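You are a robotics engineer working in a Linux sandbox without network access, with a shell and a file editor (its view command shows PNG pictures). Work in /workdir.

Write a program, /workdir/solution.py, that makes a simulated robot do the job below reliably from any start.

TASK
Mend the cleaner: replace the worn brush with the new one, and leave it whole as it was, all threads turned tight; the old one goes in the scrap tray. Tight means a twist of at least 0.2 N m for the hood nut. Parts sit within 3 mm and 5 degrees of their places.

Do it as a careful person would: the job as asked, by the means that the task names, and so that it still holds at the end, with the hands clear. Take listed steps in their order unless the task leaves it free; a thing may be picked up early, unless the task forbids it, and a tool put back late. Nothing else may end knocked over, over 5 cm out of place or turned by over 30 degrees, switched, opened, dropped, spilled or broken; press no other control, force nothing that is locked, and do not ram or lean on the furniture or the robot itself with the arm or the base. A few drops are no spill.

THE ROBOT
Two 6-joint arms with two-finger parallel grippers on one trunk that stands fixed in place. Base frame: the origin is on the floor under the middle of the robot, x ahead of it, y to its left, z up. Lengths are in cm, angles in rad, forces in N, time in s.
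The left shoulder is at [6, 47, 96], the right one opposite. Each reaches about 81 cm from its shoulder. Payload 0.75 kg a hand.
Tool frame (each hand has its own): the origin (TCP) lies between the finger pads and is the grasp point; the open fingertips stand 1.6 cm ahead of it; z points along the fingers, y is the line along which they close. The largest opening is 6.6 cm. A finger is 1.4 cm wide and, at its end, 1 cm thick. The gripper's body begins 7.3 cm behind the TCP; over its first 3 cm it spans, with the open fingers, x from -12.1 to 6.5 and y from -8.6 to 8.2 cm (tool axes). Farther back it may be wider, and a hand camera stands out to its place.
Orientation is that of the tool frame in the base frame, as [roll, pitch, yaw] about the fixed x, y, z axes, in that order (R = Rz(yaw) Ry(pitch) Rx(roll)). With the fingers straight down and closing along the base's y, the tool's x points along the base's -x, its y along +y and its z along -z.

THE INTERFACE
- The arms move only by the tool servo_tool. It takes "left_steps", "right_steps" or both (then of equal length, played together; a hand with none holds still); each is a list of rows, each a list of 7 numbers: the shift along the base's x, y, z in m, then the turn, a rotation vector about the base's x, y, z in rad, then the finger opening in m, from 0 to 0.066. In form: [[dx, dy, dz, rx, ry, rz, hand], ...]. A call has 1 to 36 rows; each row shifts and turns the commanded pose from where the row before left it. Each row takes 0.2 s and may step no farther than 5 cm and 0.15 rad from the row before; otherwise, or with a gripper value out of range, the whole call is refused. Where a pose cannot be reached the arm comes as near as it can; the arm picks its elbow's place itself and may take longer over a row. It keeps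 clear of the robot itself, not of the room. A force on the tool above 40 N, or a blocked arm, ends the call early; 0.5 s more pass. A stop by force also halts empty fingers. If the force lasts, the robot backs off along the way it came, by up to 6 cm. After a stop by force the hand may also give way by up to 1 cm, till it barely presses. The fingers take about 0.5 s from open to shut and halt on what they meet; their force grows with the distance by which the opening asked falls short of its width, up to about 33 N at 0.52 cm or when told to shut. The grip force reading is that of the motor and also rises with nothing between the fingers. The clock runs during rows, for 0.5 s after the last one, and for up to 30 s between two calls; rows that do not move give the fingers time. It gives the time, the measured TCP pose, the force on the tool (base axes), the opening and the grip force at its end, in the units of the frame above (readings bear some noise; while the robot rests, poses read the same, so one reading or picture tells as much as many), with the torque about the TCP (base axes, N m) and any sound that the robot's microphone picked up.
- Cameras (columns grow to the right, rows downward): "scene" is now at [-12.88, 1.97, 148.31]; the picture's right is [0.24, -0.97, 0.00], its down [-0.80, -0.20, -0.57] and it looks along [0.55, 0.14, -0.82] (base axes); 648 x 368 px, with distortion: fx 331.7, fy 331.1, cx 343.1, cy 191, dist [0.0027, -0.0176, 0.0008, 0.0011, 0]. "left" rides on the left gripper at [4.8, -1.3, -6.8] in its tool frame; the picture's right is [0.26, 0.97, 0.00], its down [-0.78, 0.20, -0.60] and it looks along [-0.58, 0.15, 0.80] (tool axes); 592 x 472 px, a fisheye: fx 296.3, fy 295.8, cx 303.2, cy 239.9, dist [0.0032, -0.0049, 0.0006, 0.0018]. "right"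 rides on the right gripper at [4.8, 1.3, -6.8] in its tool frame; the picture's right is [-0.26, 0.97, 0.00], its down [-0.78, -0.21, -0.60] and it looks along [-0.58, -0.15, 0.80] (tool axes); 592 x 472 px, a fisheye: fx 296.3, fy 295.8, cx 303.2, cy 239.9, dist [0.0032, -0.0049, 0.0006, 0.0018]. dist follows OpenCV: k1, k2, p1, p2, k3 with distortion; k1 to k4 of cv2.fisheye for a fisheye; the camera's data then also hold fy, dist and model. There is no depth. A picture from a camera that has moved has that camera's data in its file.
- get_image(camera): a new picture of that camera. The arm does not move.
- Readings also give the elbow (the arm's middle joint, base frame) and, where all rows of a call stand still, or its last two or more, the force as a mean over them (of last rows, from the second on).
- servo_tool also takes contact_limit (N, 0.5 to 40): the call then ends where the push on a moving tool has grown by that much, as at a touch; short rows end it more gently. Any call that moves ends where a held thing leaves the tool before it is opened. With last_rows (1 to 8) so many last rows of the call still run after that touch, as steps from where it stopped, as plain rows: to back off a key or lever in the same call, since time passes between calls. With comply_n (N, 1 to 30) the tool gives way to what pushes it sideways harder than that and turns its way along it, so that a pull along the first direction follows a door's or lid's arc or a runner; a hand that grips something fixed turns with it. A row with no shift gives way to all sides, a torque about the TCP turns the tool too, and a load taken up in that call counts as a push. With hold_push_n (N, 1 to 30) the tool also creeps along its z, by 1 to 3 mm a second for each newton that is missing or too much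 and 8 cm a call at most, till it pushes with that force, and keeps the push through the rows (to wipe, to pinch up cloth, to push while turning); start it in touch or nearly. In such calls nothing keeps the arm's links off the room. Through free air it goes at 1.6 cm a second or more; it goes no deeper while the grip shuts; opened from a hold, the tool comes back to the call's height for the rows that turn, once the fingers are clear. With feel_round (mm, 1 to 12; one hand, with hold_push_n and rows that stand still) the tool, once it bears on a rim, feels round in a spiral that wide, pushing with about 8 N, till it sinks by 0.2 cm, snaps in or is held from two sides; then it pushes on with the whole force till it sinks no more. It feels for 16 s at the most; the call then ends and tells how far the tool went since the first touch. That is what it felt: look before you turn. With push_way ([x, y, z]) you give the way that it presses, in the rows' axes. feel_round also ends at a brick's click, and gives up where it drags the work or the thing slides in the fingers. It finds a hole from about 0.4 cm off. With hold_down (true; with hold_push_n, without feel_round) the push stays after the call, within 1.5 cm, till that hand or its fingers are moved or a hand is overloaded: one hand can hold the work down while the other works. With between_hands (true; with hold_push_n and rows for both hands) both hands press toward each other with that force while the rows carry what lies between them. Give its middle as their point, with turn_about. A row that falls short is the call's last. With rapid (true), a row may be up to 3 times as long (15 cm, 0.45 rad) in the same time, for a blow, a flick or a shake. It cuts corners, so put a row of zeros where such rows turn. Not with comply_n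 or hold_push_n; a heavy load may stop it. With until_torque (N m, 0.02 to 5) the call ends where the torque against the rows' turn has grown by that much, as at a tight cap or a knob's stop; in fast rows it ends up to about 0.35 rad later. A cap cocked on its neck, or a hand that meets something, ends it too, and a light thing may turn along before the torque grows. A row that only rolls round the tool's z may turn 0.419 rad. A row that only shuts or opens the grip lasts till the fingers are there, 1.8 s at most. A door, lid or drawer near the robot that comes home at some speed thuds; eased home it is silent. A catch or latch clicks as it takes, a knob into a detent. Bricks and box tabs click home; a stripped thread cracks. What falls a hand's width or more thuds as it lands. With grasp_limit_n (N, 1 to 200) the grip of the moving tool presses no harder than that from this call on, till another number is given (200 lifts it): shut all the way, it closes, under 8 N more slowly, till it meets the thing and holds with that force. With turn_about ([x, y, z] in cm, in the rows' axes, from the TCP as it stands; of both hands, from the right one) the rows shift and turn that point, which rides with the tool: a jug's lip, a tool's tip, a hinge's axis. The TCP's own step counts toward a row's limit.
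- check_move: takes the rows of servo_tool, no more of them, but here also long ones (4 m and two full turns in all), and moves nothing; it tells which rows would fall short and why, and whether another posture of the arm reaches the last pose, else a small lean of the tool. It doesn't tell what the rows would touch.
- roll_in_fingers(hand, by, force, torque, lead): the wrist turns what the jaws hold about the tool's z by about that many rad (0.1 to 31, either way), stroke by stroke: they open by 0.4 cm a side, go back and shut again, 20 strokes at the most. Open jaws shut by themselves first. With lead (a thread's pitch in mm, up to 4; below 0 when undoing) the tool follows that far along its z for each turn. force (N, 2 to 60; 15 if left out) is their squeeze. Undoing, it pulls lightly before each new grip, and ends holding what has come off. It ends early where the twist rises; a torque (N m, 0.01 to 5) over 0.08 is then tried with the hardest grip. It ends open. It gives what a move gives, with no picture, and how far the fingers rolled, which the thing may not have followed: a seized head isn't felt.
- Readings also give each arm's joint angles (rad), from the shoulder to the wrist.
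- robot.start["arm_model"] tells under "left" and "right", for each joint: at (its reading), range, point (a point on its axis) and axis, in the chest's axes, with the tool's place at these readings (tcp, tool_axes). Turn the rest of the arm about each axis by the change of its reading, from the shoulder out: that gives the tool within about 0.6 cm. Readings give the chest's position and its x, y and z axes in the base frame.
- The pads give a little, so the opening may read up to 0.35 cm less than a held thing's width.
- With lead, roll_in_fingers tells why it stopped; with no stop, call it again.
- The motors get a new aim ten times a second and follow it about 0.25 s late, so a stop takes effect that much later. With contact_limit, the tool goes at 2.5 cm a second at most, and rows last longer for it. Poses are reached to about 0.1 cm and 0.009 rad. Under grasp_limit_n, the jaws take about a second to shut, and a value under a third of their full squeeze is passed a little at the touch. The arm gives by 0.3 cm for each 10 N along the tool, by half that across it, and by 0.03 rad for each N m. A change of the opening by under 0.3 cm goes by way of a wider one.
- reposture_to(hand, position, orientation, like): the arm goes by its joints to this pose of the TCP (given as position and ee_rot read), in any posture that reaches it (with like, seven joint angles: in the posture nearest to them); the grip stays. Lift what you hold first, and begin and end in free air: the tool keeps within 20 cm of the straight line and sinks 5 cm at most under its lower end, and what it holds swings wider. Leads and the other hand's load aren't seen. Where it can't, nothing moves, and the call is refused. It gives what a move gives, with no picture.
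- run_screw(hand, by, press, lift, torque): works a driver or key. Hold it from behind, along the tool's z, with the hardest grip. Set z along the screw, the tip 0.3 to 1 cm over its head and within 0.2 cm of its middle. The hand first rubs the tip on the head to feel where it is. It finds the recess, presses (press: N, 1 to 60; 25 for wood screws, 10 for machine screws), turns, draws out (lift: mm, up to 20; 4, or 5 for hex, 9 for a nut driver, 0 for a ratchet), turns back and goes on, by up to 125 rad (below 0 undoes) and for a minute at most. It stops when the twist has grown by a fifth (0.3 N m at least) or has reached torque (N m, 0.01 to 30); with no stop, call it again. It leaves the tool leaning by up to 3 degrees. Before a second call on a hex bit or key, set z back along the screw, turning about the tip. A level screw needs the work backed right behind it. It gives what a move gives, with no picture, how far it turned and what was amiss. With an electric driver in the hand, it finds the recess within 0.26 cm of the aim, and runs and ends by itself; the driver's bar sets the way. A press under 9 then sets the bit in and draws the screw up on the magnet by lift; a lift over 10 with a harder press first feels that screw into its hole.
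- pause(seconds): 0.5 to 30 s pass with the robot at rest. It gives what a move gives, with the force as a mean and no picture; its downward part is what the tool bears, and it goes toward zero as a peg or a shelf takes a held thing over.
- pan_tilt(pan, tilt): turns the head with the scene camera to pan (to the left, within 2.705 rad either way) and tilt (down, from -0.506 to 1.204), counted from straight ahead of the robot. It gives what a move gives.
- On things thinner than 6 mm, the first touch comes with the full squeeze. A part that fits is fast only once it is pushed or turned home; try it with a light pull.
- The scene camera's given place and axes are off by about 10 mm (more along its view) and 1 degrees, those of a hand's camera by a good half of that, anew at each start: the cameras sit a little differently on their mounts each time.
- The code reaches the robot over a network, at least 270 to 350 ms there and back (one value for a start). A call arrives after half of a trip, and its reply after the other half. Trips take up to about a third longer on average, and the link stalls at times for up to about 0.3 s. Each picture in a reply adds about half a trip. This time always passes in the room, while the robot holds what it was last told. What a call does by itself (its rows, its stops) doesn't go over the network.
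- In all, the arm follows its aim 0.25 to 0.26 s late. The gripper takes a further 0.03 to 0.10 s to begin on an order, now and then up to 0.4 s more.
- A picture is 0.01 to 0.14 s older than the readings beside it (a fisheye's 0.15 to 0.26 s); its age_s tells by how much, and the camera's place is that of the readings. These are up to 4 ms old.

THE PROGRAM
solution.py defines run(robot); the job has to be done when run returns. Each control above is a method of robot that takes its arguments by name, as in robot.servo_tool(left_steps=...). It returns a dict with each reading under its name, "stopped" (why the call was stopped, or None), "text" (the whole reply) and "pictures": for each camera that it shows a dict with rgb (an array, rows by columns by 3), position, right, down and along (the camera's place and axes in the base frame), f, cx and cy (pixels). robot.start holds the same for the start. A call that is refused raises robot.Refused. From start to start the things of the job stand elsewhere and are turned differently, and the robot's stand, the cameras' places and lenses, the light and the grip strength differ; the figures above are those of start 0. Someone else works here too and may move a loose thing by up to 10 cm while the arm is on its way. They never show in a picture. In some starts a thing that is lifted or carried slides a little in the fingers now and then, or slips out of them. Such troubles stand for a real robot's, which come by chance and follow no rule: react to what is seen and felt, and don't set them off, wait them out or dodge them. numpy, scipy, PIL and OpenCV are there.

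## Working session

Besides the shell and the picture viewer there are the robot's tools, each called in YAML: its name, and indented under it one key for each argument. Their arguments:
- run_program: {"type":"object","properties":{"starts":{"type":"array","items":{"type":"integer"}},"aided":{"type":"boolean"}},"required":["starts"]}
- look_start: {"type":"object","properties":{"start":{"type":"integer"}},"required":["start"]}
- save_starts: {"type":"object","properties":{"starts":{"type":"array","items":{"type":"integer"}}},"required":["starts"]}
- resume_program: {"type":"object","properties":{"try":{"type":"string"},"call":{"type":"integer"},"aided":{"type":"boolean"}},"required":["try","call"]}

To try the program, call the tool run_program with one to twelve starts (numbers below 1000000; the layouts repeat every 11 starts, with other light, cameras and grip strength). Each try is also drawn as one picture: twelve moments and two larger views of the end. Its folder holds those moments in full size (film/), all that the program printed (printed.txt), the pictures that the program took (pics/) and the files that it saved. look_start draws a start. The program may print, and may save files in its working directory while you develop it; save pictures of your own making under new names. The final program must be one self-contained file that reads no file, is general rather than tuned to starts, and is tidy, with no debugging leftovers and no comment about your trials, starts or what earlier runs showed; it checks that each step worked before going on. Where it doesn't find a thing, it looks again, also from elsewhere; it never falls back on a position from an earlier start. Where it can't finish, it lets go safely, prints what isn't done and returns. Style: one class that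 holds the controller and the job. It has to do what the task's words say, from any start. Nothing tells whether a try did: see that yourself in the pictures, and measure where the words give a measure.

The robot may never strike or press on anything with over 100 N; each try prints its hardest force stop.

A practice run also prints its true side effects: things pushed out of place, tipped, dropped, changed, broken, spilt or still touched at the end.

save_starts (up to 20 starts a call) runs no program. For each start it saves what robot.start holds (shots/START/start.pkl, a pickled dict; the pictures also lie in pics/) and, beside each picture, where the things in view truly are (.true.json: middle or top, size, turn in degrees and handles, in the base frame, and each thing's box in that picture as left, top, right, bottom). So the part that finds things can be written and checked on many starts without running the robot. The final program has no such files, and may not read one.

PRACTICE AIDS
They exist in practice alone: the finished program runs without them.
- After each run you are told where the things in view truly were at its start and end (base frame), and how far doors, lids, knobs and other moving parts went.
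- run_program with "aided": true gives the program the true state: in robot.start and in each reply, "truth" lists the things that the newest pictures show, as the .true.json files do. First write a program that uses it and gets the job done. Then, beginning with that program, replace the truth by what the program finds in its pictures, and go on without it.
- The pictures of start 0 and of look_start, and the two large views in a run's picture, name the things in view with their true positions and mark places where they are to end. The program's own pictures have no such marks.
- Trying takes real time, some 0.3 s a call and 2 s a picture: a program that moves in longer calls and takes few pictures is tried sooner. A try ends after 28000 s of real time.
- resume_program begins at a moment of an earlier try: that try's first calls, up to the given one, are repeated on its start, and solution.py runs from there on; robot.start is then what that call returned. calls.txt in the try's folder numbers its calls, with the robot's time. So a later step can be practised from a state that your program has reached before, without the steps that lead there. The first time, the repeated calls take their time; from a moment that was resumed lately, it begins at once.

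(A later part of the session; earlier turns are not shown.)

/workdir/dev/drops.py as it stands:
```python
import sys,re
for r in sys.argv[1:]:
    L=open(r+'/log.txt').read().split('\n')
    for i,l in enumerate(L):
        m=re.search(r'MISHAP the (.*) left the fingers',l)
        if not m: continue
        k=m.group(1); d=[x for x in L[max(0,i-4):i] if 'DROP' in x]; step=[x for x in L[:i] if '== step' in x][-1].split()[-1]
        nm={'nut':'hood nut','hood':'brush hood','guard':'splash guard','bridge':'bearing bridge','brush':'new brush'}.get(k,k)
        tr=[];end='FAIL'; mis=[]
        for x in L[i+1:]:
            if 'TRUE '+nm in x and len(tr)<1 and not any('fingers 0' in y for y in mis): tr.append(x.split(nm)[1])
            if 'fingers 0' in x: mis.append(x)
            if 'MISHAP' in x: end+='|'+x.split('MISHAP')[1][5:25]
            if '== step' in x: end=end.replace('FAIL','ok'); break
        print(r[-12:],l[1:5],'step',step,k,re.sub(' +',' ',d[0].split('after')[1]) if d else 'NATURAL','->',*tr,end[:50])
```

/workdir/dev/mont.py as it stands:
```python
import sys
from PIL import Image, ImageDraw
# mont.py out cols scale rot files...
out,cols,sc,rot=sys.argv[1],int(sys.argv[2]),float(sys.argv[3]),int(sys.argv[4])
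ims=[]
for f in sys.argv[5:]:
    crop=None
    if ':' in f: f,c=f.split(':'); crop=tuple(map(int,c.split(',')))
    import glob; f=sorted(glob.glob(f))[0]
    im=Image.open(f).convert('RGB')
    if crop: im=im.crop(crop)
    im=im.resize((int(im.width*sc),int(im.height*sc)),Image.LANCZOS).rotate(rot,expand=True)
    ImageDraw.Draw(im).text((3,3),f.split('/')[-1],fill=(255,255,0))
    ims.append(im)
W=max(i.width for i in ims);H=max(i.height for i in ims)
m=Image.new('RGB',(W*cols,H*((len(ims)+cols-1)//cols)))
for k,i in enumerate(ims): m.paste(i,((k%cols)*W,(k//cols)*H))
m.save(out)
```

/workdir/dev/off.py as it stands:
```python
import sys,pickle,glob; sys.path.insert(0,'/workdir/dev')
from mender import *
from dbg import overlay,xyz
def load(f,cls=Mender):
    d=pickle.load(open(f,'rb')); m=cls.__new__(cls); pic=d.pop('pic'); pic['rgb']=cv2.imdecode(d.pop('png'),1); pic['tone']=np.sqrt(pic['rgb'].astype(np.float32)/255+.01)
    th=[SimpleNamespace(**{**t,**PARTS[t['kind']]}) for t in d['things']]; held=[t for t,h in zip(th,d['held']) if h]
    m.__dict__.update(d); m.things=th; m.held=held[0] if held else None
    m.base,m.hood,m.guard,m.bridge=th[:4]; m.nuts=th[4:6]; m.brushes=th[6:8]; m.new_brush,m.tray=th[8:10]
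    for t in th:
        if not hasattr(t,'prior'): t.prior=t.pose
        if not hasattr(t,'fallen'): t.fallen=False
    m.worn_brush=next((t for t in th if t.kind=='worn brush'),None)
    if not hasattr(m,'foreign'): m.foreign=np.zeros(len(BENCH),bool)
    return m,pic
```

```bash
cd /workdir/dev && ./sl 026_start113 168 182 | grep "look\|spot\|TRUE" | head; ./sl 026_start119 90 104 | grep "look\|spot\|TRUE" | head -8;  ./sl 026_start118 88 100 | grep "look\|spot\|TRUE" | head -8; ./sl 026_start117 95 108 | grep "look\|spot\|TRUE" | head -8; ./sl 026_start120 199 212 | grep "look\|spot\|TRUE" | head -8;  ./sl 026_start112 267 280 | grep "look\|spot\|TRUE" | head -8; ./sl 026_start115 193 205 | grep "look\|spot\|TRUE" | head -8; ./sl 026_start114 341 355 | grep "look\|spot\|TRUE" | head -8; ./sl 026_start121 451 465 | grep "look\|spot\|TRUE" | head -8
```

```text
[174 358.6] TRUE worn brush [(-1.7, -0.0, 6.7, 0.0, 0)]
[174 358.6] look m=0.82 hand [5.8 -0.02 16.39 -179.81 0.11] corr [-0.01 -0.03 0.02] 0.1deg
[177 363.9] spot nut True m=0.75 [29.92 12.83 -0. -0. 0. ]
[178 363.9] TRUE long panel board [(68.02, 12.59, 0.7, 0.0, 0)]
[179 368.4] look m=0.50 hand [30.14 12.82 16.1 -179.88 0.21] corr [0. 0. 0.] 0.0deg
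[179 368.4] spot nut True m=0.55 [30.57 13.08 -0.01 0. 0.02]
[182 375.0] look m=0.50 hand [30.5 13.14 4.39 -179.98 0.08] corr [0. 0. 0.] 0.0deg
[182 375.0] spot nut False m=0.29 [30.57 13.08 -0.01 0. 0.02]
[90 210.7] spot tray True m=0.83 [-17.95 6.88 -0.06 89.63 0.13]
[90 210.7] spot brush True m=0.89 [18.87 8.52 -0.01 0. 0.01]
[97 224.6] look m=0.84 hand [-5.58 0.07 16.11 -179.7 0.23] corr [0.01 -0.03 0.02] 0.1deg
[100 230.9] spot nut True m=0.76 [30.02 13. -0. -0. 0.01]
[101 230.9] TRUE long panel board [(67.95, 12.52, 0.7, 0.0, 0)]
[102 235.5] look m=0.50 hand [29.92 12.8 16.03 179.93 0.81] corr [0. 0. 0.] 0.0deg
[102 235.5] spot nut False m=0.41 [30.02 13. -0. -0. 0.01]
[104 241.0] look m=0.90 hand [3.85 2.01 18.57 164.23 0.12] corr [0.03 0.02 -0.03] 0.2deg
[94 204.3] look m=0.81 hand [-5.6 0.04 15.81 179.53 0.27] corr [0.01 0. -0.05] 0.1deg
[97 210.7] spot nut True m=0.81 [-11.73 -16.94 -0. 0. 0.01]
[101 227.3] look m=0.86 hand [-5.54 0.12 15.71 -179.87 1.4 ] corr [-0.01 0. -0. ] 0.1deg
[104 233.5] spot nut True m=0.76 [29.89 13.22 -0. 0. 0. ]
[105 233.5] TRUE long panel board [(68.02, 12.59, 0.7, 0.0, 0)]
[106 238.3] look m=0.50 hand [29.51 13.42 16.27 -179.85 13.84] corr [0. 0. 0.] 0.0deg
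[106 238.3] spot nut False m=0.36 [29.89 13.22 -0. 0. 0. ]
[108 243.4] look m=0.91 hand [3.91 2.03 18.9 165.12 3.53] corr [0.05 -0.05 0. ] 0.1deg
[108 243.4] spot nut True m=0.50 [29.89 13.22 -0. 0. 0. ]
[205 446.7] TRUE worn brush [(-1.7, -0.0, 6.7, 0.0, 0)]
[205 446.7] look m=0.91 hand [5.46 0. 16.3 -179.9 7.65] corr [-0.02 -0.01 -0.03] 0.2deg
[208 452.1] spot nut True m=0.70 [30.18 12.95 -0. -0. 0.01]
[209 452.1] TRUE long panel board [(68.02, 12.45, 0.7, 0.0, 0)]
[210 457.0] look m=0.50 hand [30. 13.08 16.27 165.31 13.25] corr [0. 0. 0.] 0.0deg
[210 457.0] spot nut False m=0.36 [30.18 12.95 -0. -0. 0.01]
[212 462.0] look m=0.87 hand [3.73 2.18 18.68 159.58 2.93] corr [0. 0.02 0.03] 0.1deg
[212 462.0] spot nut True m=0.54 [29.74 -12.94 -0.01 0. 0.02]
[273 564.3] look m=0.77 hand [0.31 0.07 16.16 -179.94 1.08] corr [-0.04 0.02 0. ] 0.1deg
[277 572.2] spot bridge True m=0.78 [30.45 7.38 -0.01 -91.54 0.02]
[279 585.6] look m=0.74 hand [30.29 7.9 16.28 -91.73 14.46] corr [-0.04 -0.04 0.01] 0.0deg
[279 585.6] spot bridge False m=0.43 [30.45 7.38 -0.01 -91.54 0.02]
[199 447.6] look m=0.83 hand [0.07 0.1 15.87 179.87 3.8 ] corr [-0.01 -0.03 0.01] 0.1deg
[202 453.4] spot guard True m=0.93 [1.69 9.1 0. 0.18 0.06]
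[347 729.9] TRUE hood nut [(2.12, 7.5, 0.7, -37.0, 0), (16.05, 13.65, 0.7, 58.0, 0)]
[347 729.9] look m=0.84 hand [0.41 0.18 16.02 179.76 0.98] corr [0. 0.03 -0.08] 0.2deg
[350 735.4] spot bridge True m=0.70 [-10.19 9.43 0. 11.11 0.02]
[352 748.1] look m=0.70 hand [-9.88 9.45 16.49 -168.95 0.4 ] corr [0.04 0.02 0.04] 0.1deg
[352 748.1] spot bridge True m=0.55 [-10.19 10.46 0.03 2.46 0.03]
[355 758.1] look m=0.50 hand [-9.91 10.58 3.42 -177.46 0.38] corr [0. 0. 0.] 0.0deg
[355 758.1] spot bridge False m=0.41 [-10.19 10.46 0.03 2.46 0.03]
[451 970.2] TRUE brush hood [(-0.07, -0.07, 7.3, 0.0, 0)]
[457 981.1] look m=0.82 hand [0.21 -0.03 16.45 179.8 0.14] corr [-0.01 0. 0.04] 0.0deg
[460 986.7] spot guard True m=0.96 [7.12 7.89 -0. -8.48 0.06]
```

```bash
cd /workdir/dev && cat > /tmp/r.sh <<'EOF'
python3 t_spot.py 026_start113:174:5 026_start119:97:4 026_start118:94:4 026_start117:101:4 026_start120:205:5 026_start112:273:3 026_start115:202:2 026_start114:352:3 026_start121:457:2 2>&1 | grep -v "try\|WARN"
EOF
sh /tmp/r.sh; python3 mont.py /tmp/m.png 3 0.65 0 /tmp/o[0-8].jpg
```

```text
026_start113 174 nut False None [ 5.6   0.   11.84  0.    0.  ] m=0.55 cleaner m=0.82 7.1s
026_start119 97 nut True astray [-1.67  0.89 11.12  0.01  2.05] m=0.82 cleaner m=0.84 8.3s
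  grip (array([-1.63,  0.96, 13.22,  0.01,  2.05]), 'room 1.07') 0.3s
026_start118 94 nut True bench [-11.41 -16.86  -0.02   0.     0.01] m=0.87 cleaner m=0.81 0.7s
  grip None 2.7s
026_start117 101 nut False None [-5.6   0.   11.84  0.    0.  ] m=0.56 cleaner m=0.86 10.9s
026_start120 205 nut True astray [ 16.16  -8.87   1.33 174.13  84.88] m=0.66 cleaner m=0.91 7.1s
  grip None 1.2s
026_start112 273 bridge False None [0.  0.  9.3 0.  0. ] m=0.50 cleaner m=0.77 26.8s
026_start115 202 guard True bench [1.75 9.09 0.   0.14 0.06] m=0.93 cleaner m=0.82 1.2s
  grip None 0.1s
026_start114 352 bridge True astray [-10.61  10.3    1.85   3.74  15.33] m=0.96 cleaner m=0.70 6.4s
  grip (array([-9.82, 10.22,  3.45,  3.74, 15.33]), 'room 0.79') 0.0s
026_start121 457 guard True bench [ 6.99  7.87 -0.01 -8.64  0.03] m=0.94 cleaner m=0.82 1.4s
  grip None 0.1s
```

View /tmp/m.png

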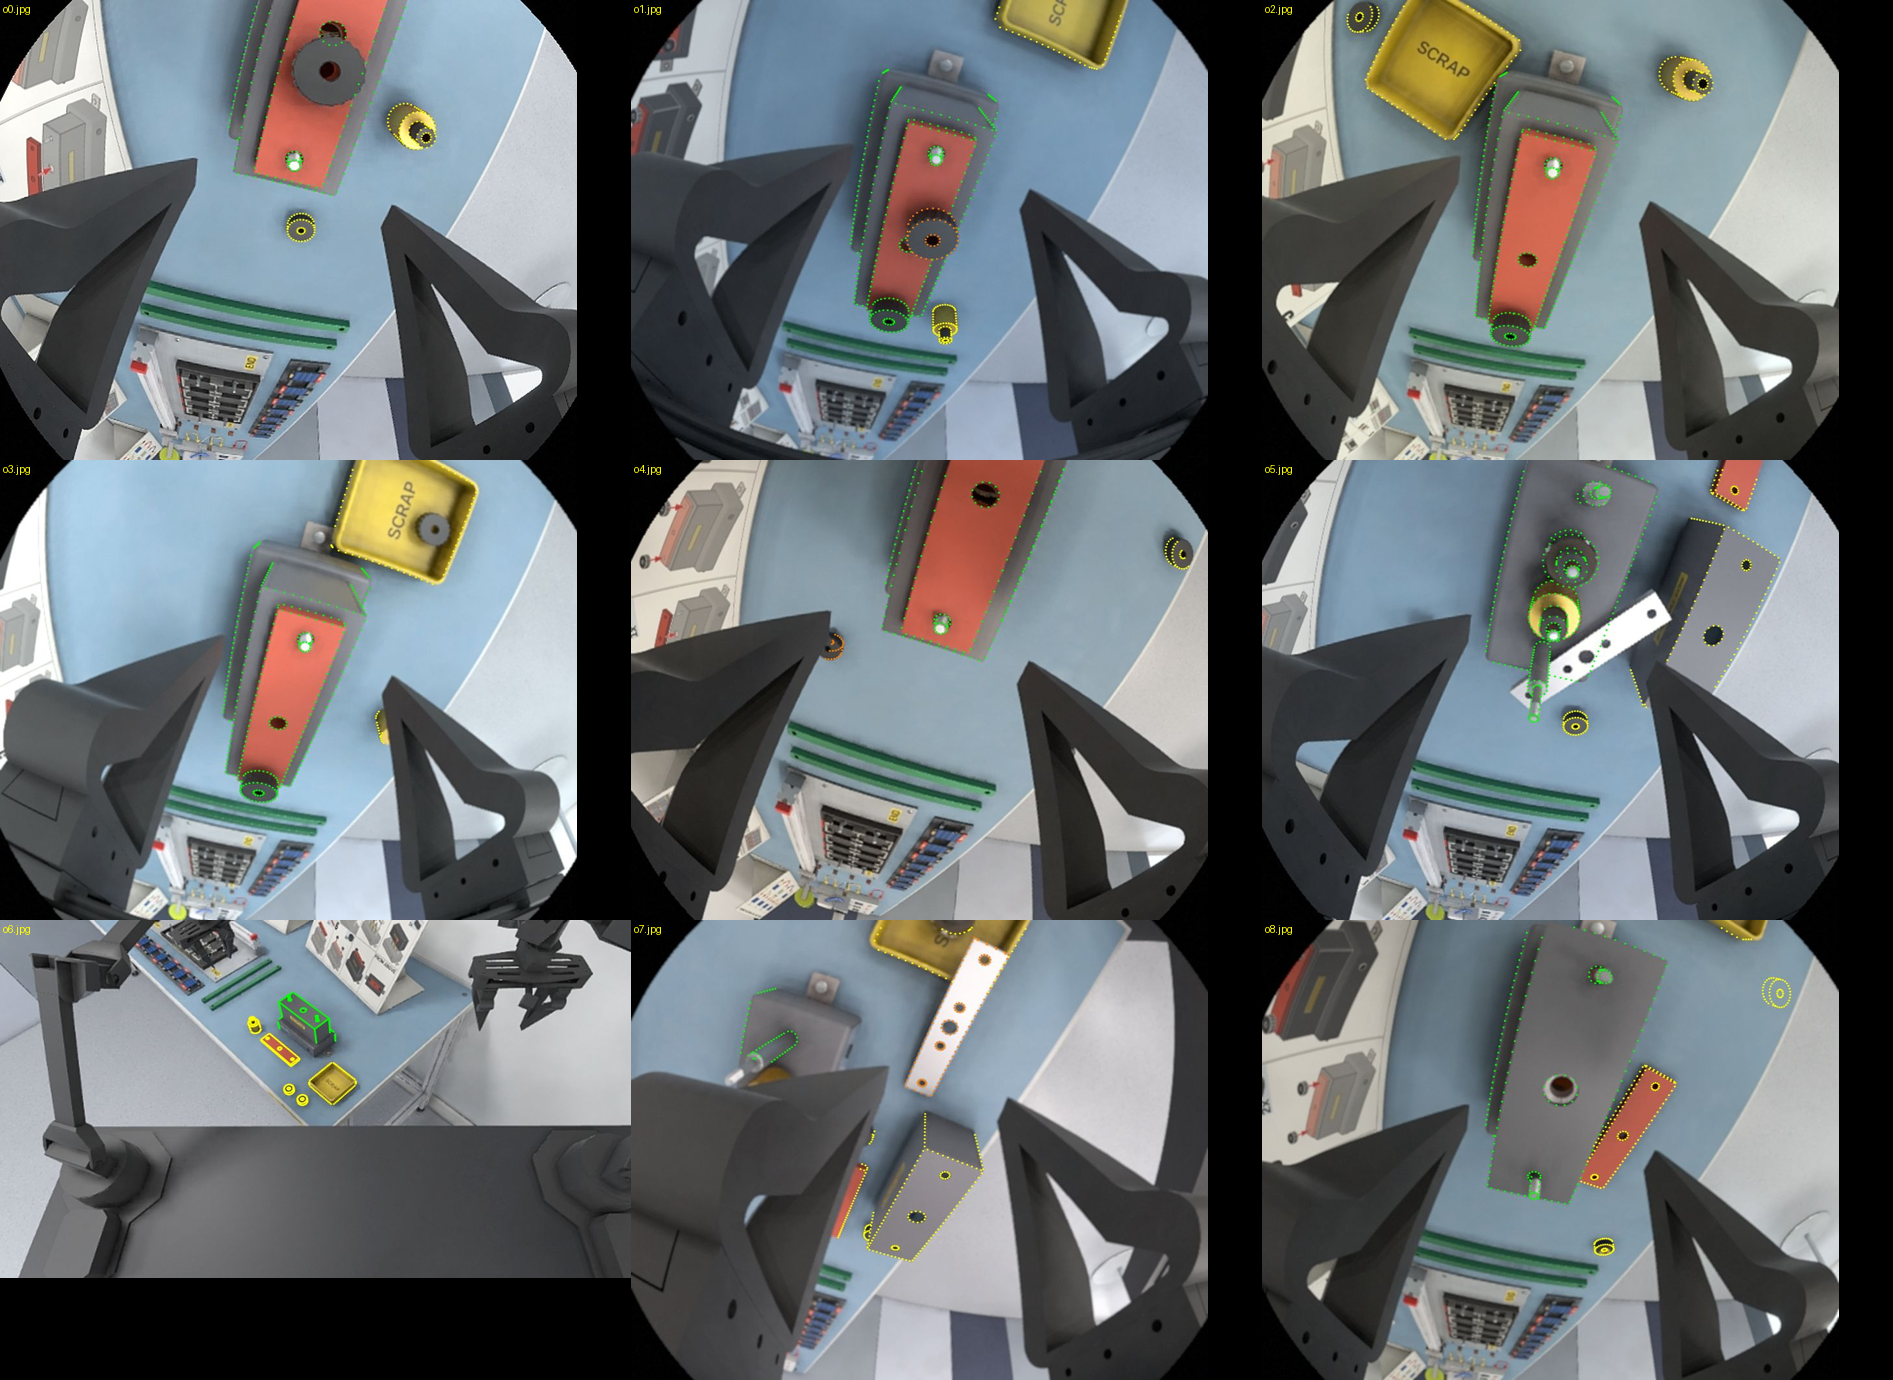

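run_program:
  starts: [122,125,129,124]
  aided: true

```text
start 122: the program ran to its end; ended at 1307 s after 613 calls; force stops 0; side effects: none; picture: runs/028_start122/film.png
truly, at the start (base frame, cm): new brush middle [42.3, 15.6, 76.3], turned 53.0 degrees; brush hood middle [52.0, 11.7, 81.3], turned -135.0 degrees; splash guard middle [52.0, 11.7, 84.8], turned -135.0 degrees; hood nut middle [55.9, 15.6, 85.9], turned -135.0 degrees; hood nut middle [48.0, 7.7, 85.9], turned -135.0 degrees; scrap top [34.3, 3.9, 74.4], turned -135.0 degrees; scrap tray middle [34.3, 3.9, 75.2], turned -135.0 degrees
truly, at the end (base frame, cm): bearing bridge middle [52.0, 11.6, 83.7], turned -135.0 degrees; brush hood middle [52.0, 11.6, 81.3], turned -135.0 degrees; splash guard middle [51.9, 11.6, 84.8], turned -135.0 degrees; hood nut middle [55.9, 15.6, 85.9], turned -38.0 degrees; hood nut middle [48.0, 7.7, 85.9], turned -35.0 degrees; worn brush middle [34.5, 3.5, 76.7], turned -135.0 degrees; scrap top [34.3, 3.9, 74.4], turned -135.0 degrees; scrap tray middle [34.3, 3.9, 75.2], turned -135.0 degrees
mishap the brush has moved
The cleaner is mended.
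calls 613 t 1306.4 real 1664 cpu 62

start 125: the program ran to its end; ended at 1285 s after 600 calls; force stops 0; side effects: none; picture: runs/028_start125/film.png
truly, at the start (base frame, cm): new brush middle [41.1, 14.0, 76.3], turned 1.0 degrees; brush hood middle [52.0, 11.7, 81.3], turned -135.0 degrees; splash guard middle [52.0, 11.7, 84.8], turned -135.0 degrees; hood nut middle [55.9, 15.6, 85.9], turned -135.0 degrees; hood nut middle [48.0, 7.7, 85.9], turned -135.0 degrees; scrap top [34.3, 3.9, 74.4], turned -135.0 degrees; scrap tray middle [34.3, 3.9, 75.2], turned -135.0 degrees
truly, at the end (base frame, cm): bearing bridge middle [52.0, 11.6, 83.7], turned -135.0 degrees; brush hood middle [52.0, 11.6, 81.3], turned -135.0 degrees; splash guard middle [52.0, 11.6, 84.8], turned -135.0 degrees; hood nut middle [55.9, 15.6, 85.9], turned -21.0 degrees; hood nut middle [48.0, 7.7, 85.9], turned -29.0 degrees; worn brush middle [34.4, 3.7, 76.7], turned -135.0 degrees; scrap top [34.3, 3.9, 74.4], turned -135.0 degrees; scrap tray middle [34.3, 3.9, 75.2], turned -135.0 degrees
The cleaner is mended.
calls 600 t 1285.2 real 1685 cpu 86

start 129: the program ran to its end; ended at 1519 s after 699 calls; force stops 1, the hardest at 40 N; side effects: none; picture: runs/028_start129/film.png
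truly, at the start (base frame, cm): new brush middle [38.0, 9.6, 76.3], turned -131.0 degrees; brush hood middle [52.0, 11.7, 81.3], turned -135.0 degrees; splash guard middle [52.0, 11.7, 84.8], turned -135.0 degrees; hood nut middle [55.9, 15.6, 85.9], turned -135.0 degrees; hood nut middle [48.0, 7.7, 85.9], turned -135.0 degrees; scrap top [52.9, -0.5, 74.4], turned 110.0 degrees; scrap tray middle [52.9, -0.5, 75.2], turned 110.0 degrees; leaflet middle [71.1, -11.2, 87.3], turned -131.0 degrees
truly, at the end (base frame, cm): bearing bridge middle [52.0, 11.6, 83.7], turned -135.0 degrees; brush hood middle [52.0, 11.6, 81.3], turned -135.0 degrees; splash guard middle [52.0, 11.6, 84.8], turned -135.0 degrees; hood nut middle [55.9, 15.6, 85.9], turned -12.0 degrees; hood nut middle [48.0, 7.7, 85.9], turned -39.0 degrees; worn brush middle [53.7, -1.3, 76.7], turned -71.0 degrees; scrap top [52.9, -0.5, 74.4], turned 110.0 degrees
mishap the bridge left the fingers
mishap the hood has moved
mishap the hood left the fingers
mishap stopped in row 6 (left hand): the force on the tool passed its limit at 40 N (the readings are from after the stop); the commanded pose is now the measured one
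The cleaner is mended.
calls 699 t 1519.0 real 1916 cpu 95

start 124: the program ran to its end; ended at 1965 s after 440 calls; force stops 0; side effects: none; picture: runs/028_start124/film.png
truly, at the start (base frame, cm): new brush middle [48.3, 27.8, 76.3], turned -99.0 degrees; brush hood middle [52.0, 18.7, 81.3], turned -135.0 degrees; splash guard middle [52.0, 18.7, 84.8], turned -135.0 degrees; hood nut middle [55.9, 22.7, 85.9], turned -135.0 degrees; hood nut middle [48.0, 14.8, 85.9], turned -135.0 degrees; scrap top [41.5, 9.4, 74.8], turned 154.0 degrees; scrap tray middle [41.5, 9.3, 75.6], turned 154.0 degrees; leaflet middle [71.0, -2.0, 87.3], turned -118.0 degrees
truly, at the end (base frame, cm): 
mishap the guard left the fingers
mishap the bridge left the fingers
mishap the bridge wasn't found
mishap the bridge wasn't found
mishap the bridge wasn't found
Stopped: the bridge wasn't found. Not done: fit the bridge; fit the hood; fit the guard; screw a nut on tight; screw a nut on tight; check the cleaner.
calls 440 t 1964.7 real 2734 cpu 1048
```

```bash
cd /workdir/dev; python3 drops.py ../runs/028_*; grep -n "MISHAP\|== step\|!!" ../runs/028_start124/log.txt | cut -c1-150;  grep -n "MISHAP\|== step\|!!" ../runs/028_start129/log.txt | cut -c1-150
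```

```text
028_start124  190 step 3 guard NATURAL ->  [(8.77, 18.1, 0.4, 0.0, 180)] ok
028_start124  302 step 9 bridge NATURAL -> FAIL|bridge wasn't found|bridge wasn't found|bridg
028_start129  300 step 9 bridge NATURAL ->  [(20.72, 8.41, 0.9, 0.0, 158)] ok
028_start129  368 step 10 hood NATURAL ->  [(-4.1, 8.06, 3.1, 1.0, 1)] ok
1:[   0    0.0] == step 0
37:[  21   52.2] == step 1
127:[  99  222.5] == step 2
220:[ 179  392.9] == step 3
236:[ 190  410.7]     !! servo_tool stopped in row 13 (left hand): the held thing left the tool; the commanded pose is now the measured one ['heard: t
238:[ 190  417.4] MISHAP the guard left the fingers
282:[ 213  461.9] == step 4
305:[ 231  499.9] == step 5
329:[ 250  541.3] == step 6
334:[ 252  546.6] == step 7
370:[ 271  587.4] == step 8
397:[ 292  631.7] == step 9
411:[ 302  649.1]   !! servo_tool stopped in row 14 (left hand): the held thing left the tool; the commanded pose is now the measured one []
413:[ 302  652.7] MISHAP the bridge left the fingers
885:[ 338  927.4] MISHAP the bridge wasn't found
1302:[ 366 1192.6] MISHAP the bridge wasn't found
1816:[ 404 1587.1] MISHAP the bridge wasn't found
1:[   0    0.0] == step 0
38:[  21   43.0] == step 1
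132:[  98  212.9] == step 2
225:[ 176  383.1] == step 3
257:[ 196  428.1] == step 4
289:[ 216  472.4] == step 5
319:[ 235  517.1] == step 6
324:[ 237  522.9] == step 7
358:[ 258  570.3] == step 8
396:[ 287  629.0] == step 9
413:[ 300  654.2]   !! servo_tool stopped in row 14 (left hand): the held thing left the tool; the commanded pose is now the measured one []
415:[ 300  657.8] MISHAP the bridge left the fingers
527:[ 331  742.8] == step 10
543:[ 337  753.3] MISHAP the hood has moved
588:[ 368  821.0]   !! servo_tool stopped in row 12 (left hand): the held thing left the tool; the commanded pose is now the measured one []
590:[ 368  824.1] MISHAP the hood left the fingers
648:[ 404  900.8] == step 11
692:[ 438  967.0] == step 12
860:[ 563 1228.1] == step 13
943:[ 627 1377.6]   !! servo_tool stopped in row 21 (left hand): the torque grew by the amount asked; the commanded pose is now the measured one []
963:[ 639 1404.6]   !! servo_tool stopped in row 6 (left hand): the force on the tool passed its limit at 40 N (the readings are from after the stop);
965:[ 639 1406.5] MISHAP stopped in row 6 (left hand): the force on the tool passed its limit at 40 N (the readings are from after the stop); the comm
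1055:[ 694 1508.6] == step 14
```

View /workdir/runs/028_start124/film.png

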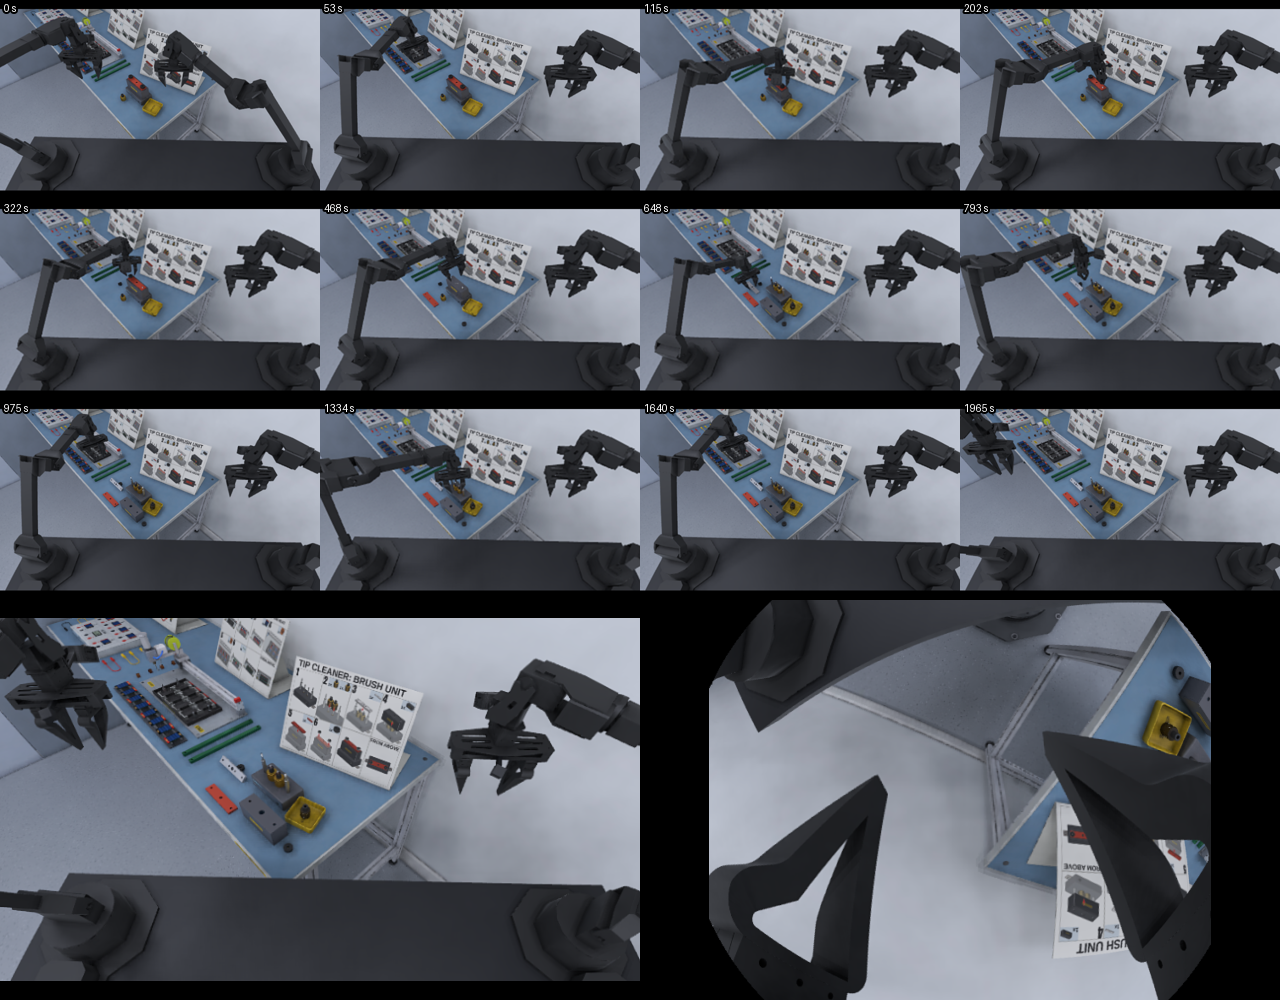

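```bash
cd /workdir/dev && ./sl 028_start124 296 312 | grep -v "search\|fingers" | head -70; grep "TRUE bearing" ../runs/028_start129/log.txt | tail -5 | cut -c1-120;  grep "TRUE splash" ../runs/028_start124/log.txt | tail -3 | cut -c1-120; cat raw.py
```

```text
[296 639.3] move 3 [17.38 8.75 16.2 179.91 0.05] err [0.02 -0.12 -0.09] F [12.2 -3.2 1.6] gap 4.01
[297 642.4] move 7 [17.38 8.75 3.77 179.91 0.05] err [-0.06 0.07 -0.08] F [10.4 -2.8 -2.7] gap 4.01
[298 642.4] look m=0.50 hand [17.32 8.83 3.7 -179.8 0.14] corr [0. 0. 0.] 0.0deg
[298 642.4] spot bridge True bench m=0.97 [17.05 8.95 0.09 0.14 0.07]
[299 645.5] move 3 [17.4 8.95 3.1 -179.86 0.07] err [-0.11 -0.02 0.02] F [-3.7 0.6 0.6] gap 4.01
[300 647.9] move 3 [17.4 8.95 1.84 -179.86 0.07] err [-0.1 0. 0.03] F [-6.9 1.9 0.6] gap 4.01
[302 649.1] !! servo_tool stopped in row 14 (left hand): the held thing left the tool; the commanded pose is now the measured one []
[302 652.7] push 12 [17.48 8.87 16.44 179.88 0.26] err [-0.02 -0.18 -0.77] F [4.7 -0.4 2.8] gap 0.02
[305 657.4] push 3 [17.47 8.71 16.2 179.64 0.66] err [-0.15 0.19 -0.55] F [3.3 -1.8 0.2] gap 1.59
[305 657.4] > pick bridge
[306 658.7] > find bridge
[307 658.7] look m=0.50 hand [17.37 8.93 15.65 179.61 0.19] corr [0. 0. 0.] 0.0deg
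[307 658.7] try hood bench m=0.50 [-8.01 10.84 0.08 0.62 0.13]
[307 658.7] spot hood True bench m=0.50 [-8.01 10.84 0.08 0.62 0.13]
[307 658.7] spot guard True bench m=0.96 [9.12 14.98 0.08 0.19 0.06]
[307 658.7] try nut bench m=0.64 [15.86 3.5 0.03 0.01 0.02]
[307 658.7] try nut bench m=0.64 [15.86 3.49 0.02 0.01 0.02]
[307 658.7] spot nut True bench m=0.64 [15.86 3.49 0.02 0.01 0.02]
[307 658.7] try nut bench m=0.50 [-19.02 11.07 0.03 -0. 0.03]
[307 658.7] spot nut True bench m=0.50 [-19.02 11.07 0.03 -0. 0.03]
[307 658.7] try worn brush bench m=0.50 [-13.92 0.48 0.49 4.09 0.52]
[307 658.7] spot worn brush True bench m=0.50 [-13.92 0.48 0.49 4.09 0.52]
[307 658.7] try tray bench m=0.50 [-13.72 0.73 0.19 18.43 0.51]
[307 658.7] spot tray True bench m=0.50 [-13.72 0.73 0.19 18.43 0.51]
[307 658.7] try bridge astray m=0.67 [28.96 -7.82 1.81 -75.71 19.04]
[307 658.7] spot bridge True astray m=0.67 [28.96 -7.82 1.81 -75.71 19.04]
[308 675.3] push 3 [17.37 8.93 16.2 179.61 0.19] err [-0.1 0.08 -0.27] F [-4.6 0.1 0.2] gap 4.02
[309 678.9] move 9 [28.58 -7.27 15.9 -172.73 41.59] err [-0.07 0.35 -0.79] F [0. 0.7 -1.4] gap 4.02
[310 678.9] look m=0.50 hand [28.52 -6.92 15.11 -173.12 40.3 ] corr [0. 0. 0.] 0.0deg
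[310 678.9] spot bridge False astray m=0.50 [28.96 -7.82 1.81 -75.71 19.04]
[310 678.9] > scene_view
[311 688.1] push 3 [28.51 -6.92 15.82 -173.07 40.44] err [0.02 0.03 -0.59] F [16.5 -3.4 0.6] gap 4.02
[312 691.7] move 10 [20. 9. 22. 180. 0.] err [0.08 -0.06 -0.47] F [7.7 -0.8 0.7] gap 4.02
[  13   20.0]      TRUE bearing bridge [(-0.0, -0.0, 9.7, 0.0, 0)]
[ 223  487.0]      TRUE bearing bridge [(-0.07, -0.07, 9.7, 0.0, 1)]
[ 317  713.8]      TRUE bearing bridge [(20.72, 8.41, 0.9, 0.0, 158)]
[ 434  958.5]      TRUE bearing bridge [(-0.07, -0.07, 9.7, 0.0, 179)]
[ 436  961.0]      TRUE bearing bridge [(-0.07, -0.07, 9.7, 0.0, 180)]
[   1    0.0]    TRUE splash guard [(0.0, -0.0, 10.8, 0.0, 0)]
[ 186  406.2]      TRUE splash guard [(0.07, 0.07, 10.8, 0.0, 0)]
[ 202  436.8]      TRUE splash guard [(8.77, 18.1, 0.4, 0.0, 180)]
import sys,pickle,cv2,numpy as np
# raw.py cols RUN:call ...   montage of raw pictures
cols=int(sys.argv[1]); ims=[]
for a in sys.argv[2:]:
    r,c=a.split(':'); d=pickle.load(open(f'/workdir/runs/{r}/ov/{int(c):04d}.pkl','rb')); im=cv2.imdecode(d['png'],1)[...,::-1]
    im=(255*(im/255.)**.75).astype(np.uint8); o=np.zeros((472,648,3),np.uint8); o[:im.shape[0],:im.shape[1]]=im
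    cv2.putText(o,a,(3,14),0,.45,(0,255,255)); ims.append(o)
while len(ims)%cols: ims.append(0*ims[0])
cv2.imwrite('/tmp/m.png',np.vstack([np.hstack(ims[i:i+cols]) for i in range(0,len(ims),cols)]))
```

```bash
cd /workdir/dev && ./sl 028_start124 312 338 | grep "look\|spot bridge\|try bridge" | head -50; ./sl 028_start129 300 322 | grep "look\|spot bridge\|try bridge\|fingers" | head -30; python3 raw.py 3 028_start124:298 028_start124:307 028_start124:202 028_start124:186 028_start129:305 028_start129:317
```

```text
[313 691.7] try bridge astray m=0.69 [-0.09 0.16 9.23 0.61 1. ]
[313 691.7] try bridge bench m=0.88 [17.67 5.48 -0.01 0.31 0.04]
[313 691.7] spot bridge True bench m=0.88 [17.67 5.48 -0.01 0.31 0.04]
[315 699.5] look m=0.50 hand [17.6 5.55 16.14 179.95 0.2 ] corr [0. 0. 0.] 0.0deg
[315 699.5] try bridge astray m=0.68 [28.32 -8.08 2.91 -68.71 26.15]
[315 699.5] try bridge astray m=0.68 [28.34 -8.3 2.88 -67.44 27.3 ]
[315 699.5] spot bridge True astray m=0.68 [28.32 -8.08 2.91 -68.71 26.15]
[317 716.4] look m=0.50 hand [27.84 -7.66 15.83 -172.94 41. ] corr [0. 0. 0.] 0.0deg
[317 716.4] spot bridge False astray m=0.50 [28.32 -8.08 2.91 -68.71 26.15]
[319 727.5] look m=0.85 hand [3.95 2.01 20.37 165.46 0.33] corr [-0.04 -0. -0.06] 0.1deg
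[319 727.5] spot bridge False None m=0.51 [28.32 -8.08 2.91 -68.71 26.15]
[321 748.5] look m=0.90 hand [-11.93 7.79 20.74 147.5 0.5 ] corr [0.03 0.01 0.1 ] 0.1deg
[321 748.5] try bridge bench m=0.62 [17.8 5.61 0.01 -2.26 0.04]
[321 748.5] try bridge astray m=0.60 [17.48 7.4 0.87 19.76 8.75]
[321 748.5] try bridge astray m=0.65 [27.65 -5.94 2.07 -113.86 13.45]
[321 748.5] try bridge astray m=0.60 [27.45 -5.87 1.9 -111.78 14.09]
[321 748.5] spot bridge False None m=0.65 [28.32 -8.08 2.91 -68.71 26.15]
[323 773.9] look m=0.50 hand [17.92 8.04 20.56 -177.84 0.35] corr [0. 0. 0.] 0.0deg
[323 773.9] spot bridge False None m=0.58 [28.32 -8.08 2.91 -68.71 26.15]
[325 792.7] look m=0.85 hand [-0.12 5.94 20.58 59.24 2.57] corr [-0.05 -0.02 -0.11] 0.1deg
[325 792.7] try bridge astray m=0.61 [9.64 -14.83 1.08 25.85 9.3 ]
[325 792.7] spot bridge False None m=0.61 [28.32 -8.08 2.91 -68.71 26.15]
[327 820.3] look m=0.95 hand [-0.04 -0.07 20.65 -119.11 1.79] corr [0.02 0.01 -0.01] 0.0deg
[327 820.3] try bridge bench m=0.70 [-12.05 -1.97 -0. 18.8 0.06]
[327 820.3] spot bridge True bench m=0.70 [-12.05 -1.97 -0. 18.8 0.06]
[329 848.7] look m=0.89 hand [-12.05 -1.98 16.32 179.91 0.9 ] corr [0.09 0.03 0.04] 0.1deg
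[329 848.7] try bridge astray m=0.63 [24.36 7. 2.79 -20.88 25.25]
[329 848.7] spot bridge False bench m=0.63 [-12.05 -1.97 -0. 18.8 0.06]
[331 874.2] look m=0.88 hand [-13.9 0.1 20.54 -134.45 0.99] corr [-0.01 0. 0.01] 0.0deg
[331 874.2] try bridge bench m=0.69 [30.76 -7.43 -0.01 83.75 0.02]
[331 874.2] try bridge bench m=0.71 [30.97 -7.53 -0.02 80. 0.03]
[331 874.2] try bridge bench m=0.69 [29.85 -7.35 0.01 92.64 0.02]
[331 874.2] try bridge bench m=0.67 [29.83 -7.34 0.01 93.32 0.02]
[331 874.2] try bridge bench m=0.68 [29.5 -7.31 0.01 97.38 0.02]
[331 874.2] try bridge astray m=0.88 [28.57 -7.14 0.74 80.73 10.95]
[331 874.2] spot bridge True astray m=0.88 [28.57 -7.14 0.74 80.73 10.95]
[333 886.4] look m=0.50 hand [28.22 -6.46 15.28 -173.82 37.75] corr [0. 0. 0.] 0.0deg
[333 886.4] spot bridge False astray m=0.50 [28.57 -7.14 0.74 80.73 10.95]
[336 901.1] look m=0.94 hand [13.73 2.1 20.73 -104.92 1.68] corr [-0.12 -0.04 -0.11] 0.2deg
[336 901.1] spot bridge False None m=0.55 [28.57 -7.14 0.74 80.73 10.95]
[338 927.4] look m=0.90 hand [-4.11 1.86 20.88 -26.49 2.7 ] corr [0.05 -0.01 0.05] 0.2deg
[338 927.4] spot bridge False None m=0.56 [28.57 -7.14 0.74 80.73 10.95]
[300 657.8] MISHAP the bridge left the fingers
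[302 660.3] fingers 1.6 {} 1.6 0.0 [21.17 4.87 16.21 -179.94 8.33]
[303 661.6] fingers 4.0 {} 4.01 0.2 [21.21 4.87 16.24 -179.94 8.45]
[304 661.6] look m=0.50 hand [21.21 4.87 16.24 -179.94 8.45] corr [0. 0. 0.] 0.0deg
[304 661.6] try bridge bench m=0.64 [20.9 8.41 0.18 0.46 0.18]
[304 661.6] try bridge bench m=0.66 [20.92 8.41 0.16 0.33 0.19]
[304 661.6] try bridge astray m=0.79 [20.73 8.41 0.94 0.55 10.72]
[304 661.6] try bridge astray m=0.68 [20.76 8.28 0.79 1.79 5.27]
[304 661.6] try bridge astray m=0.64 [20.61 8.35 1.21 0.51 9.2 ]
[304 661.6] try bridge astray m=0.63 [20.75 8.38 1. 0.88 10.51]
[304 661.6] spot bridge True astray m=0.79 [20.73 8.41 0.94 0.55 10.72]
[306 676.5] look m=0.50 hand [20.71 8.36 15.4 -179.94 0.57] corr [0. 0. 0.] 0.0deg
[306 676.5] try bridge astray m=0.70 [20.69 8.61 0.8 0.31 12.83]
[306 676.5] try bridge astray m=0.70 [20.69 8.61 0.8 0.31 12.83]
[306 676.5] try bridge bench m=0.60 [20.84 8.43 0.04 0.44 0.11]
[306 676.5] try bridge astray m=0.63 [20.69 8.55 0.76 0.27 6.76]
[306 676.5] try bridge astray m=0.73 [29.24 -4.87 1.87 79.06 16.86]
[306 676.5] spot bridge True astray m=0.70 [20.69 8.61 0.8 0.31 12.83]
[310 696.6] look m=0.50 hand [20.77 8.19 4.87 177.59 15.64] corr [0. 0. 0.] 0.0deg
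[310 696.6] try bridge astray m=0.96 [20.76 8.7 0.66 0.18 24.57]
[310 696.6] spot bridge True astray m=0.96 [20.76 8.7 0.66 0.18 24.57]
[317 715.1] fingers 0 {} 2.36 33.5 [20.82 7.85 2.45 173.42 21.82]
[319 719.3] look m=0.50 hand [20.76 8.02 17.13 173.12 20.9 ] corr [0. 0. 0.] 0.0deg held m=0.88 [0.56 0.08 1.9 ] [-8.13 15.61 -0.72] at [20.8 8.52 15.22 -1.64 20.53]
[321 723.8] look m=0.62 hand [0.09 0.29 16.11 -179.82 17.19] corr [0.03 0.01 0.02] 0.1deg held m=0.94 [0.57 0.07 1.89] [-7.97 15.71 -0.63] at [0.04 0.11 14.15 -0.19 0.47]Traceback (most recent call last):
  File "/workdir/dev/raw.py", line 5, in <module>
    r,c=a.split(':'); d=pickle.load(open(f'/workdir/runs/{r}/ov/{int(c):04d}.pkl','rb')); im=cv2.imdecode(d['png'],1)[...,::-1]
                                    ~~~~^^^^^^^^^^^^^^^^^^^^^^^^^^^^^^^^^^^^^^^^^^^^^^^
FileNotFoundError: [Errno 2] No such file or directory: '/workdir/runs/028_start124/ov/0202.pkl'
```

View /tmp/m.png

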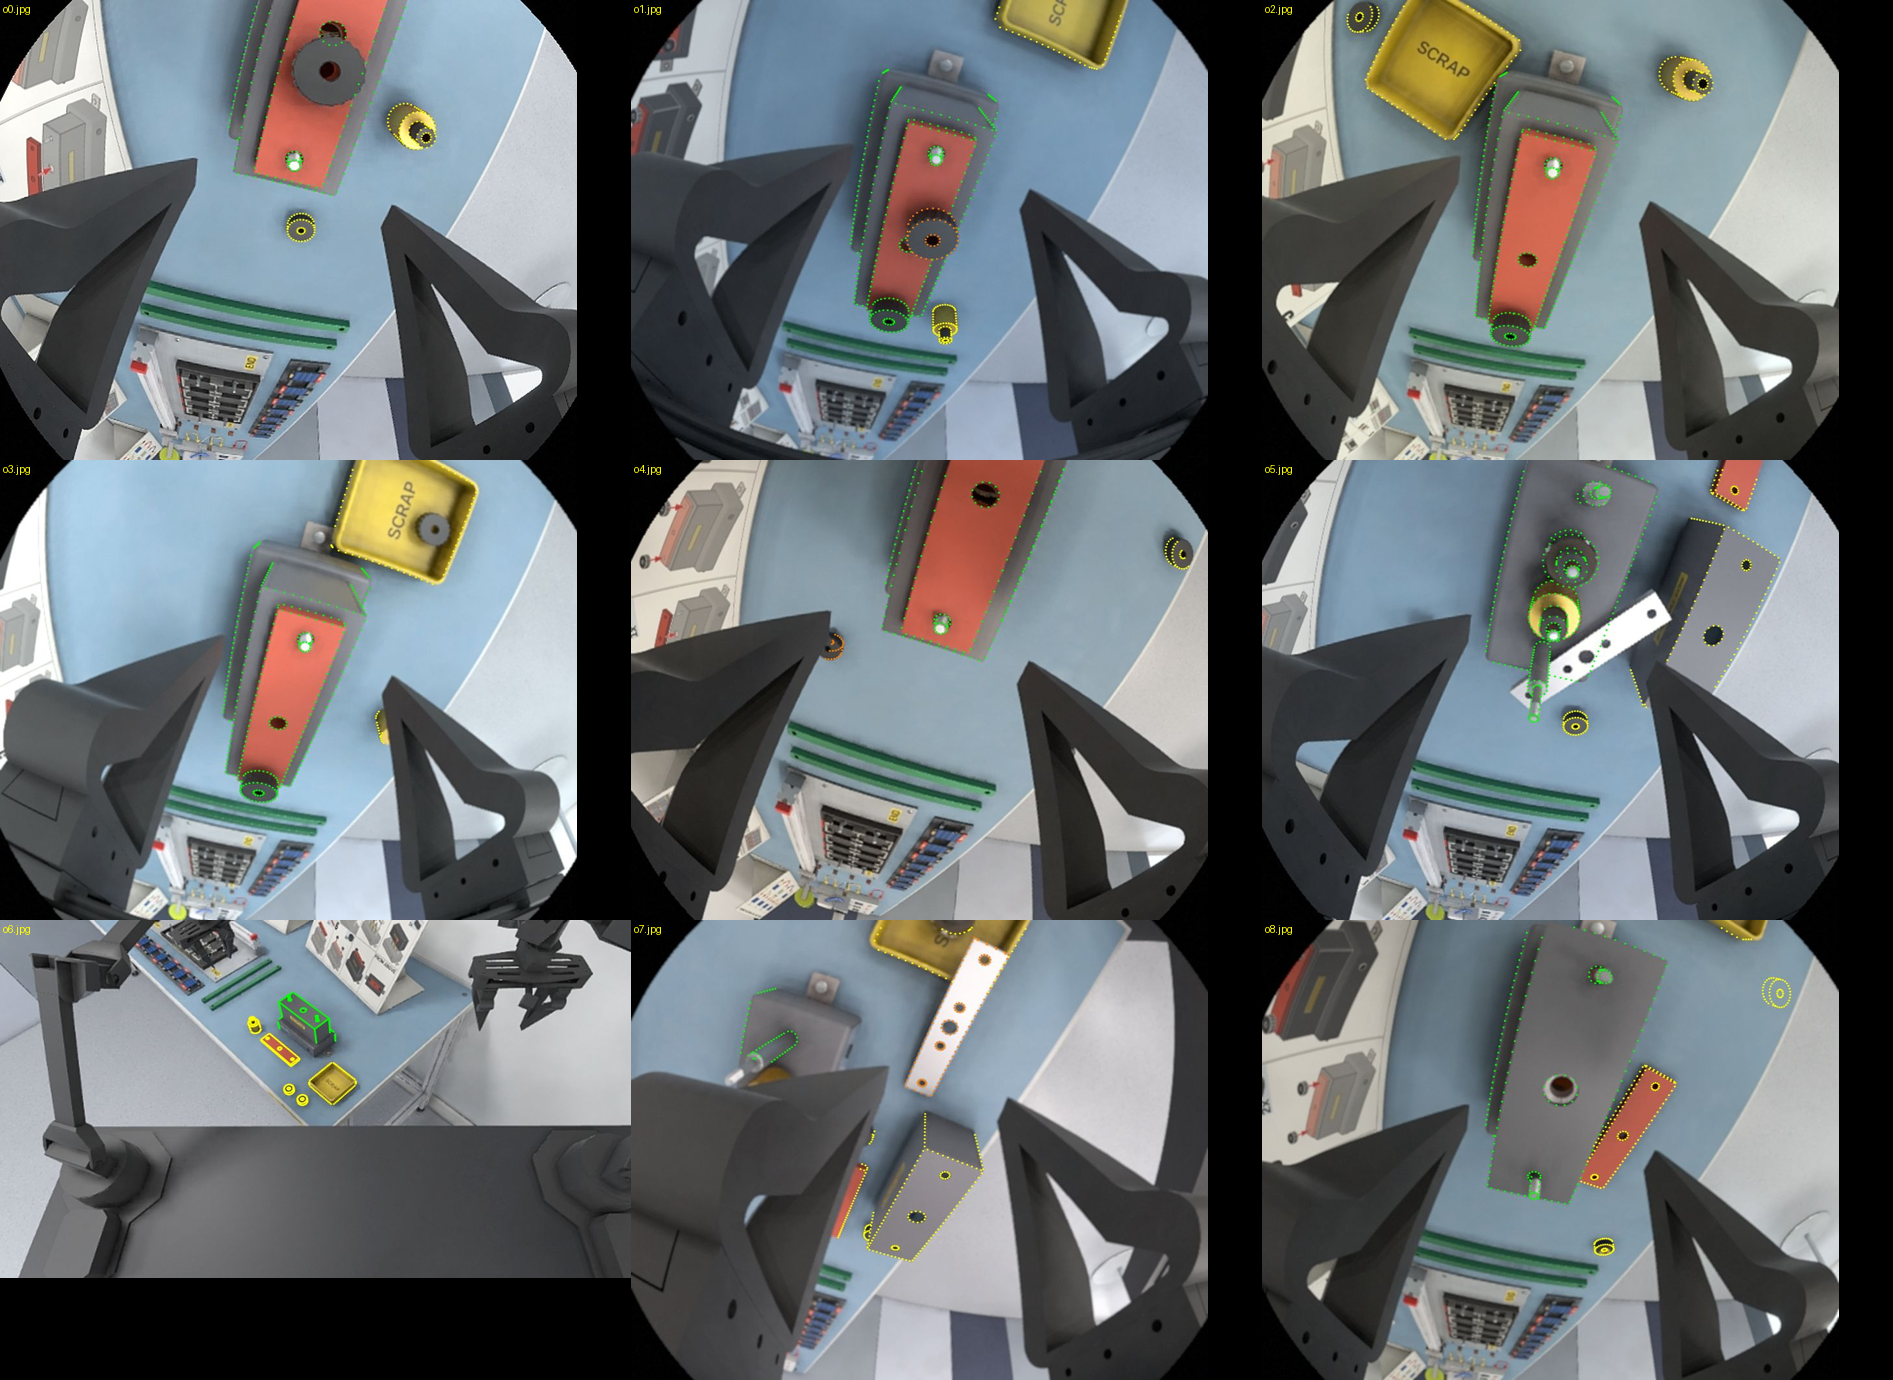

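```bash
cd /workdir/dev && ls ../runs/028_start124/ov | grep pkl | tr '\n' ' ' | cut -c1-900; python3 raw.py 3 028_start124:298 028_start124:307 028_start124:315 028_start124:321 028_start129:304 028_start129:310
```

```text
0004.pkl 0006.pkl 0008.pkl 0010.pkl 0011.pkl 0013.pkl 0015.pkl 0017.pkl 0019.pkl 0021.pkl 0025.pkl 0034.pkl 0042.pkl 0049.pkl 0057.pkl 0065.pkl 0074.pkl 0083.pkl 0090.pkl 0091.pkl 0094.pkl 0099.pkl 0103.pkl 0112.pkl 0121.pkl 0129.pkl 0137.pkl 0146.pkl 0154.pkl 0163.pkl 0170.pkl 0171.pkl 0174.pkl 0179.pkl 0183.pkl 0188.pkl 0189.pkl 0194.pkl 0196.pkl 0199.pkl 0204.pkl 0205.pkl 0208.pkl 0213.pkl 0217.pkl 0222.pkl 0223.pkl 0226.pkl 0231.pkl 0235.pkl 0241.pkl 0242.pkl 0245.pkl 0250.pkl 0252.pkl 0256.pkl 0261.pkl 0263.pkl 0266.pkl 0271.pkl 0274.pkl 0277.pkl 0282.pkl 0284.pkl 0286.pkl 0289.pkl 0295.pkl 0298.pkl 0307.pkl 0310.pkl 0313.pkl 0315.pkl 0317.pkl 0319.pkl 0321.pkl 0323.pkl 0325.pkl 0327.pkl 0329.pkl 0331.pkl 0333.pkl 0336.pkl 0338.pkl 0342.pkl 0344.pkl 0346.pkl 0348.pkl 0350.pkl 0352.pkl 0354.pkl 0356.pkl 0358.pkl 0360.pkl 0362.pkl 0364.pkl 0366.pkl 0370.pkl 0372.pkl 0374.pkl 0376.pkl 
```

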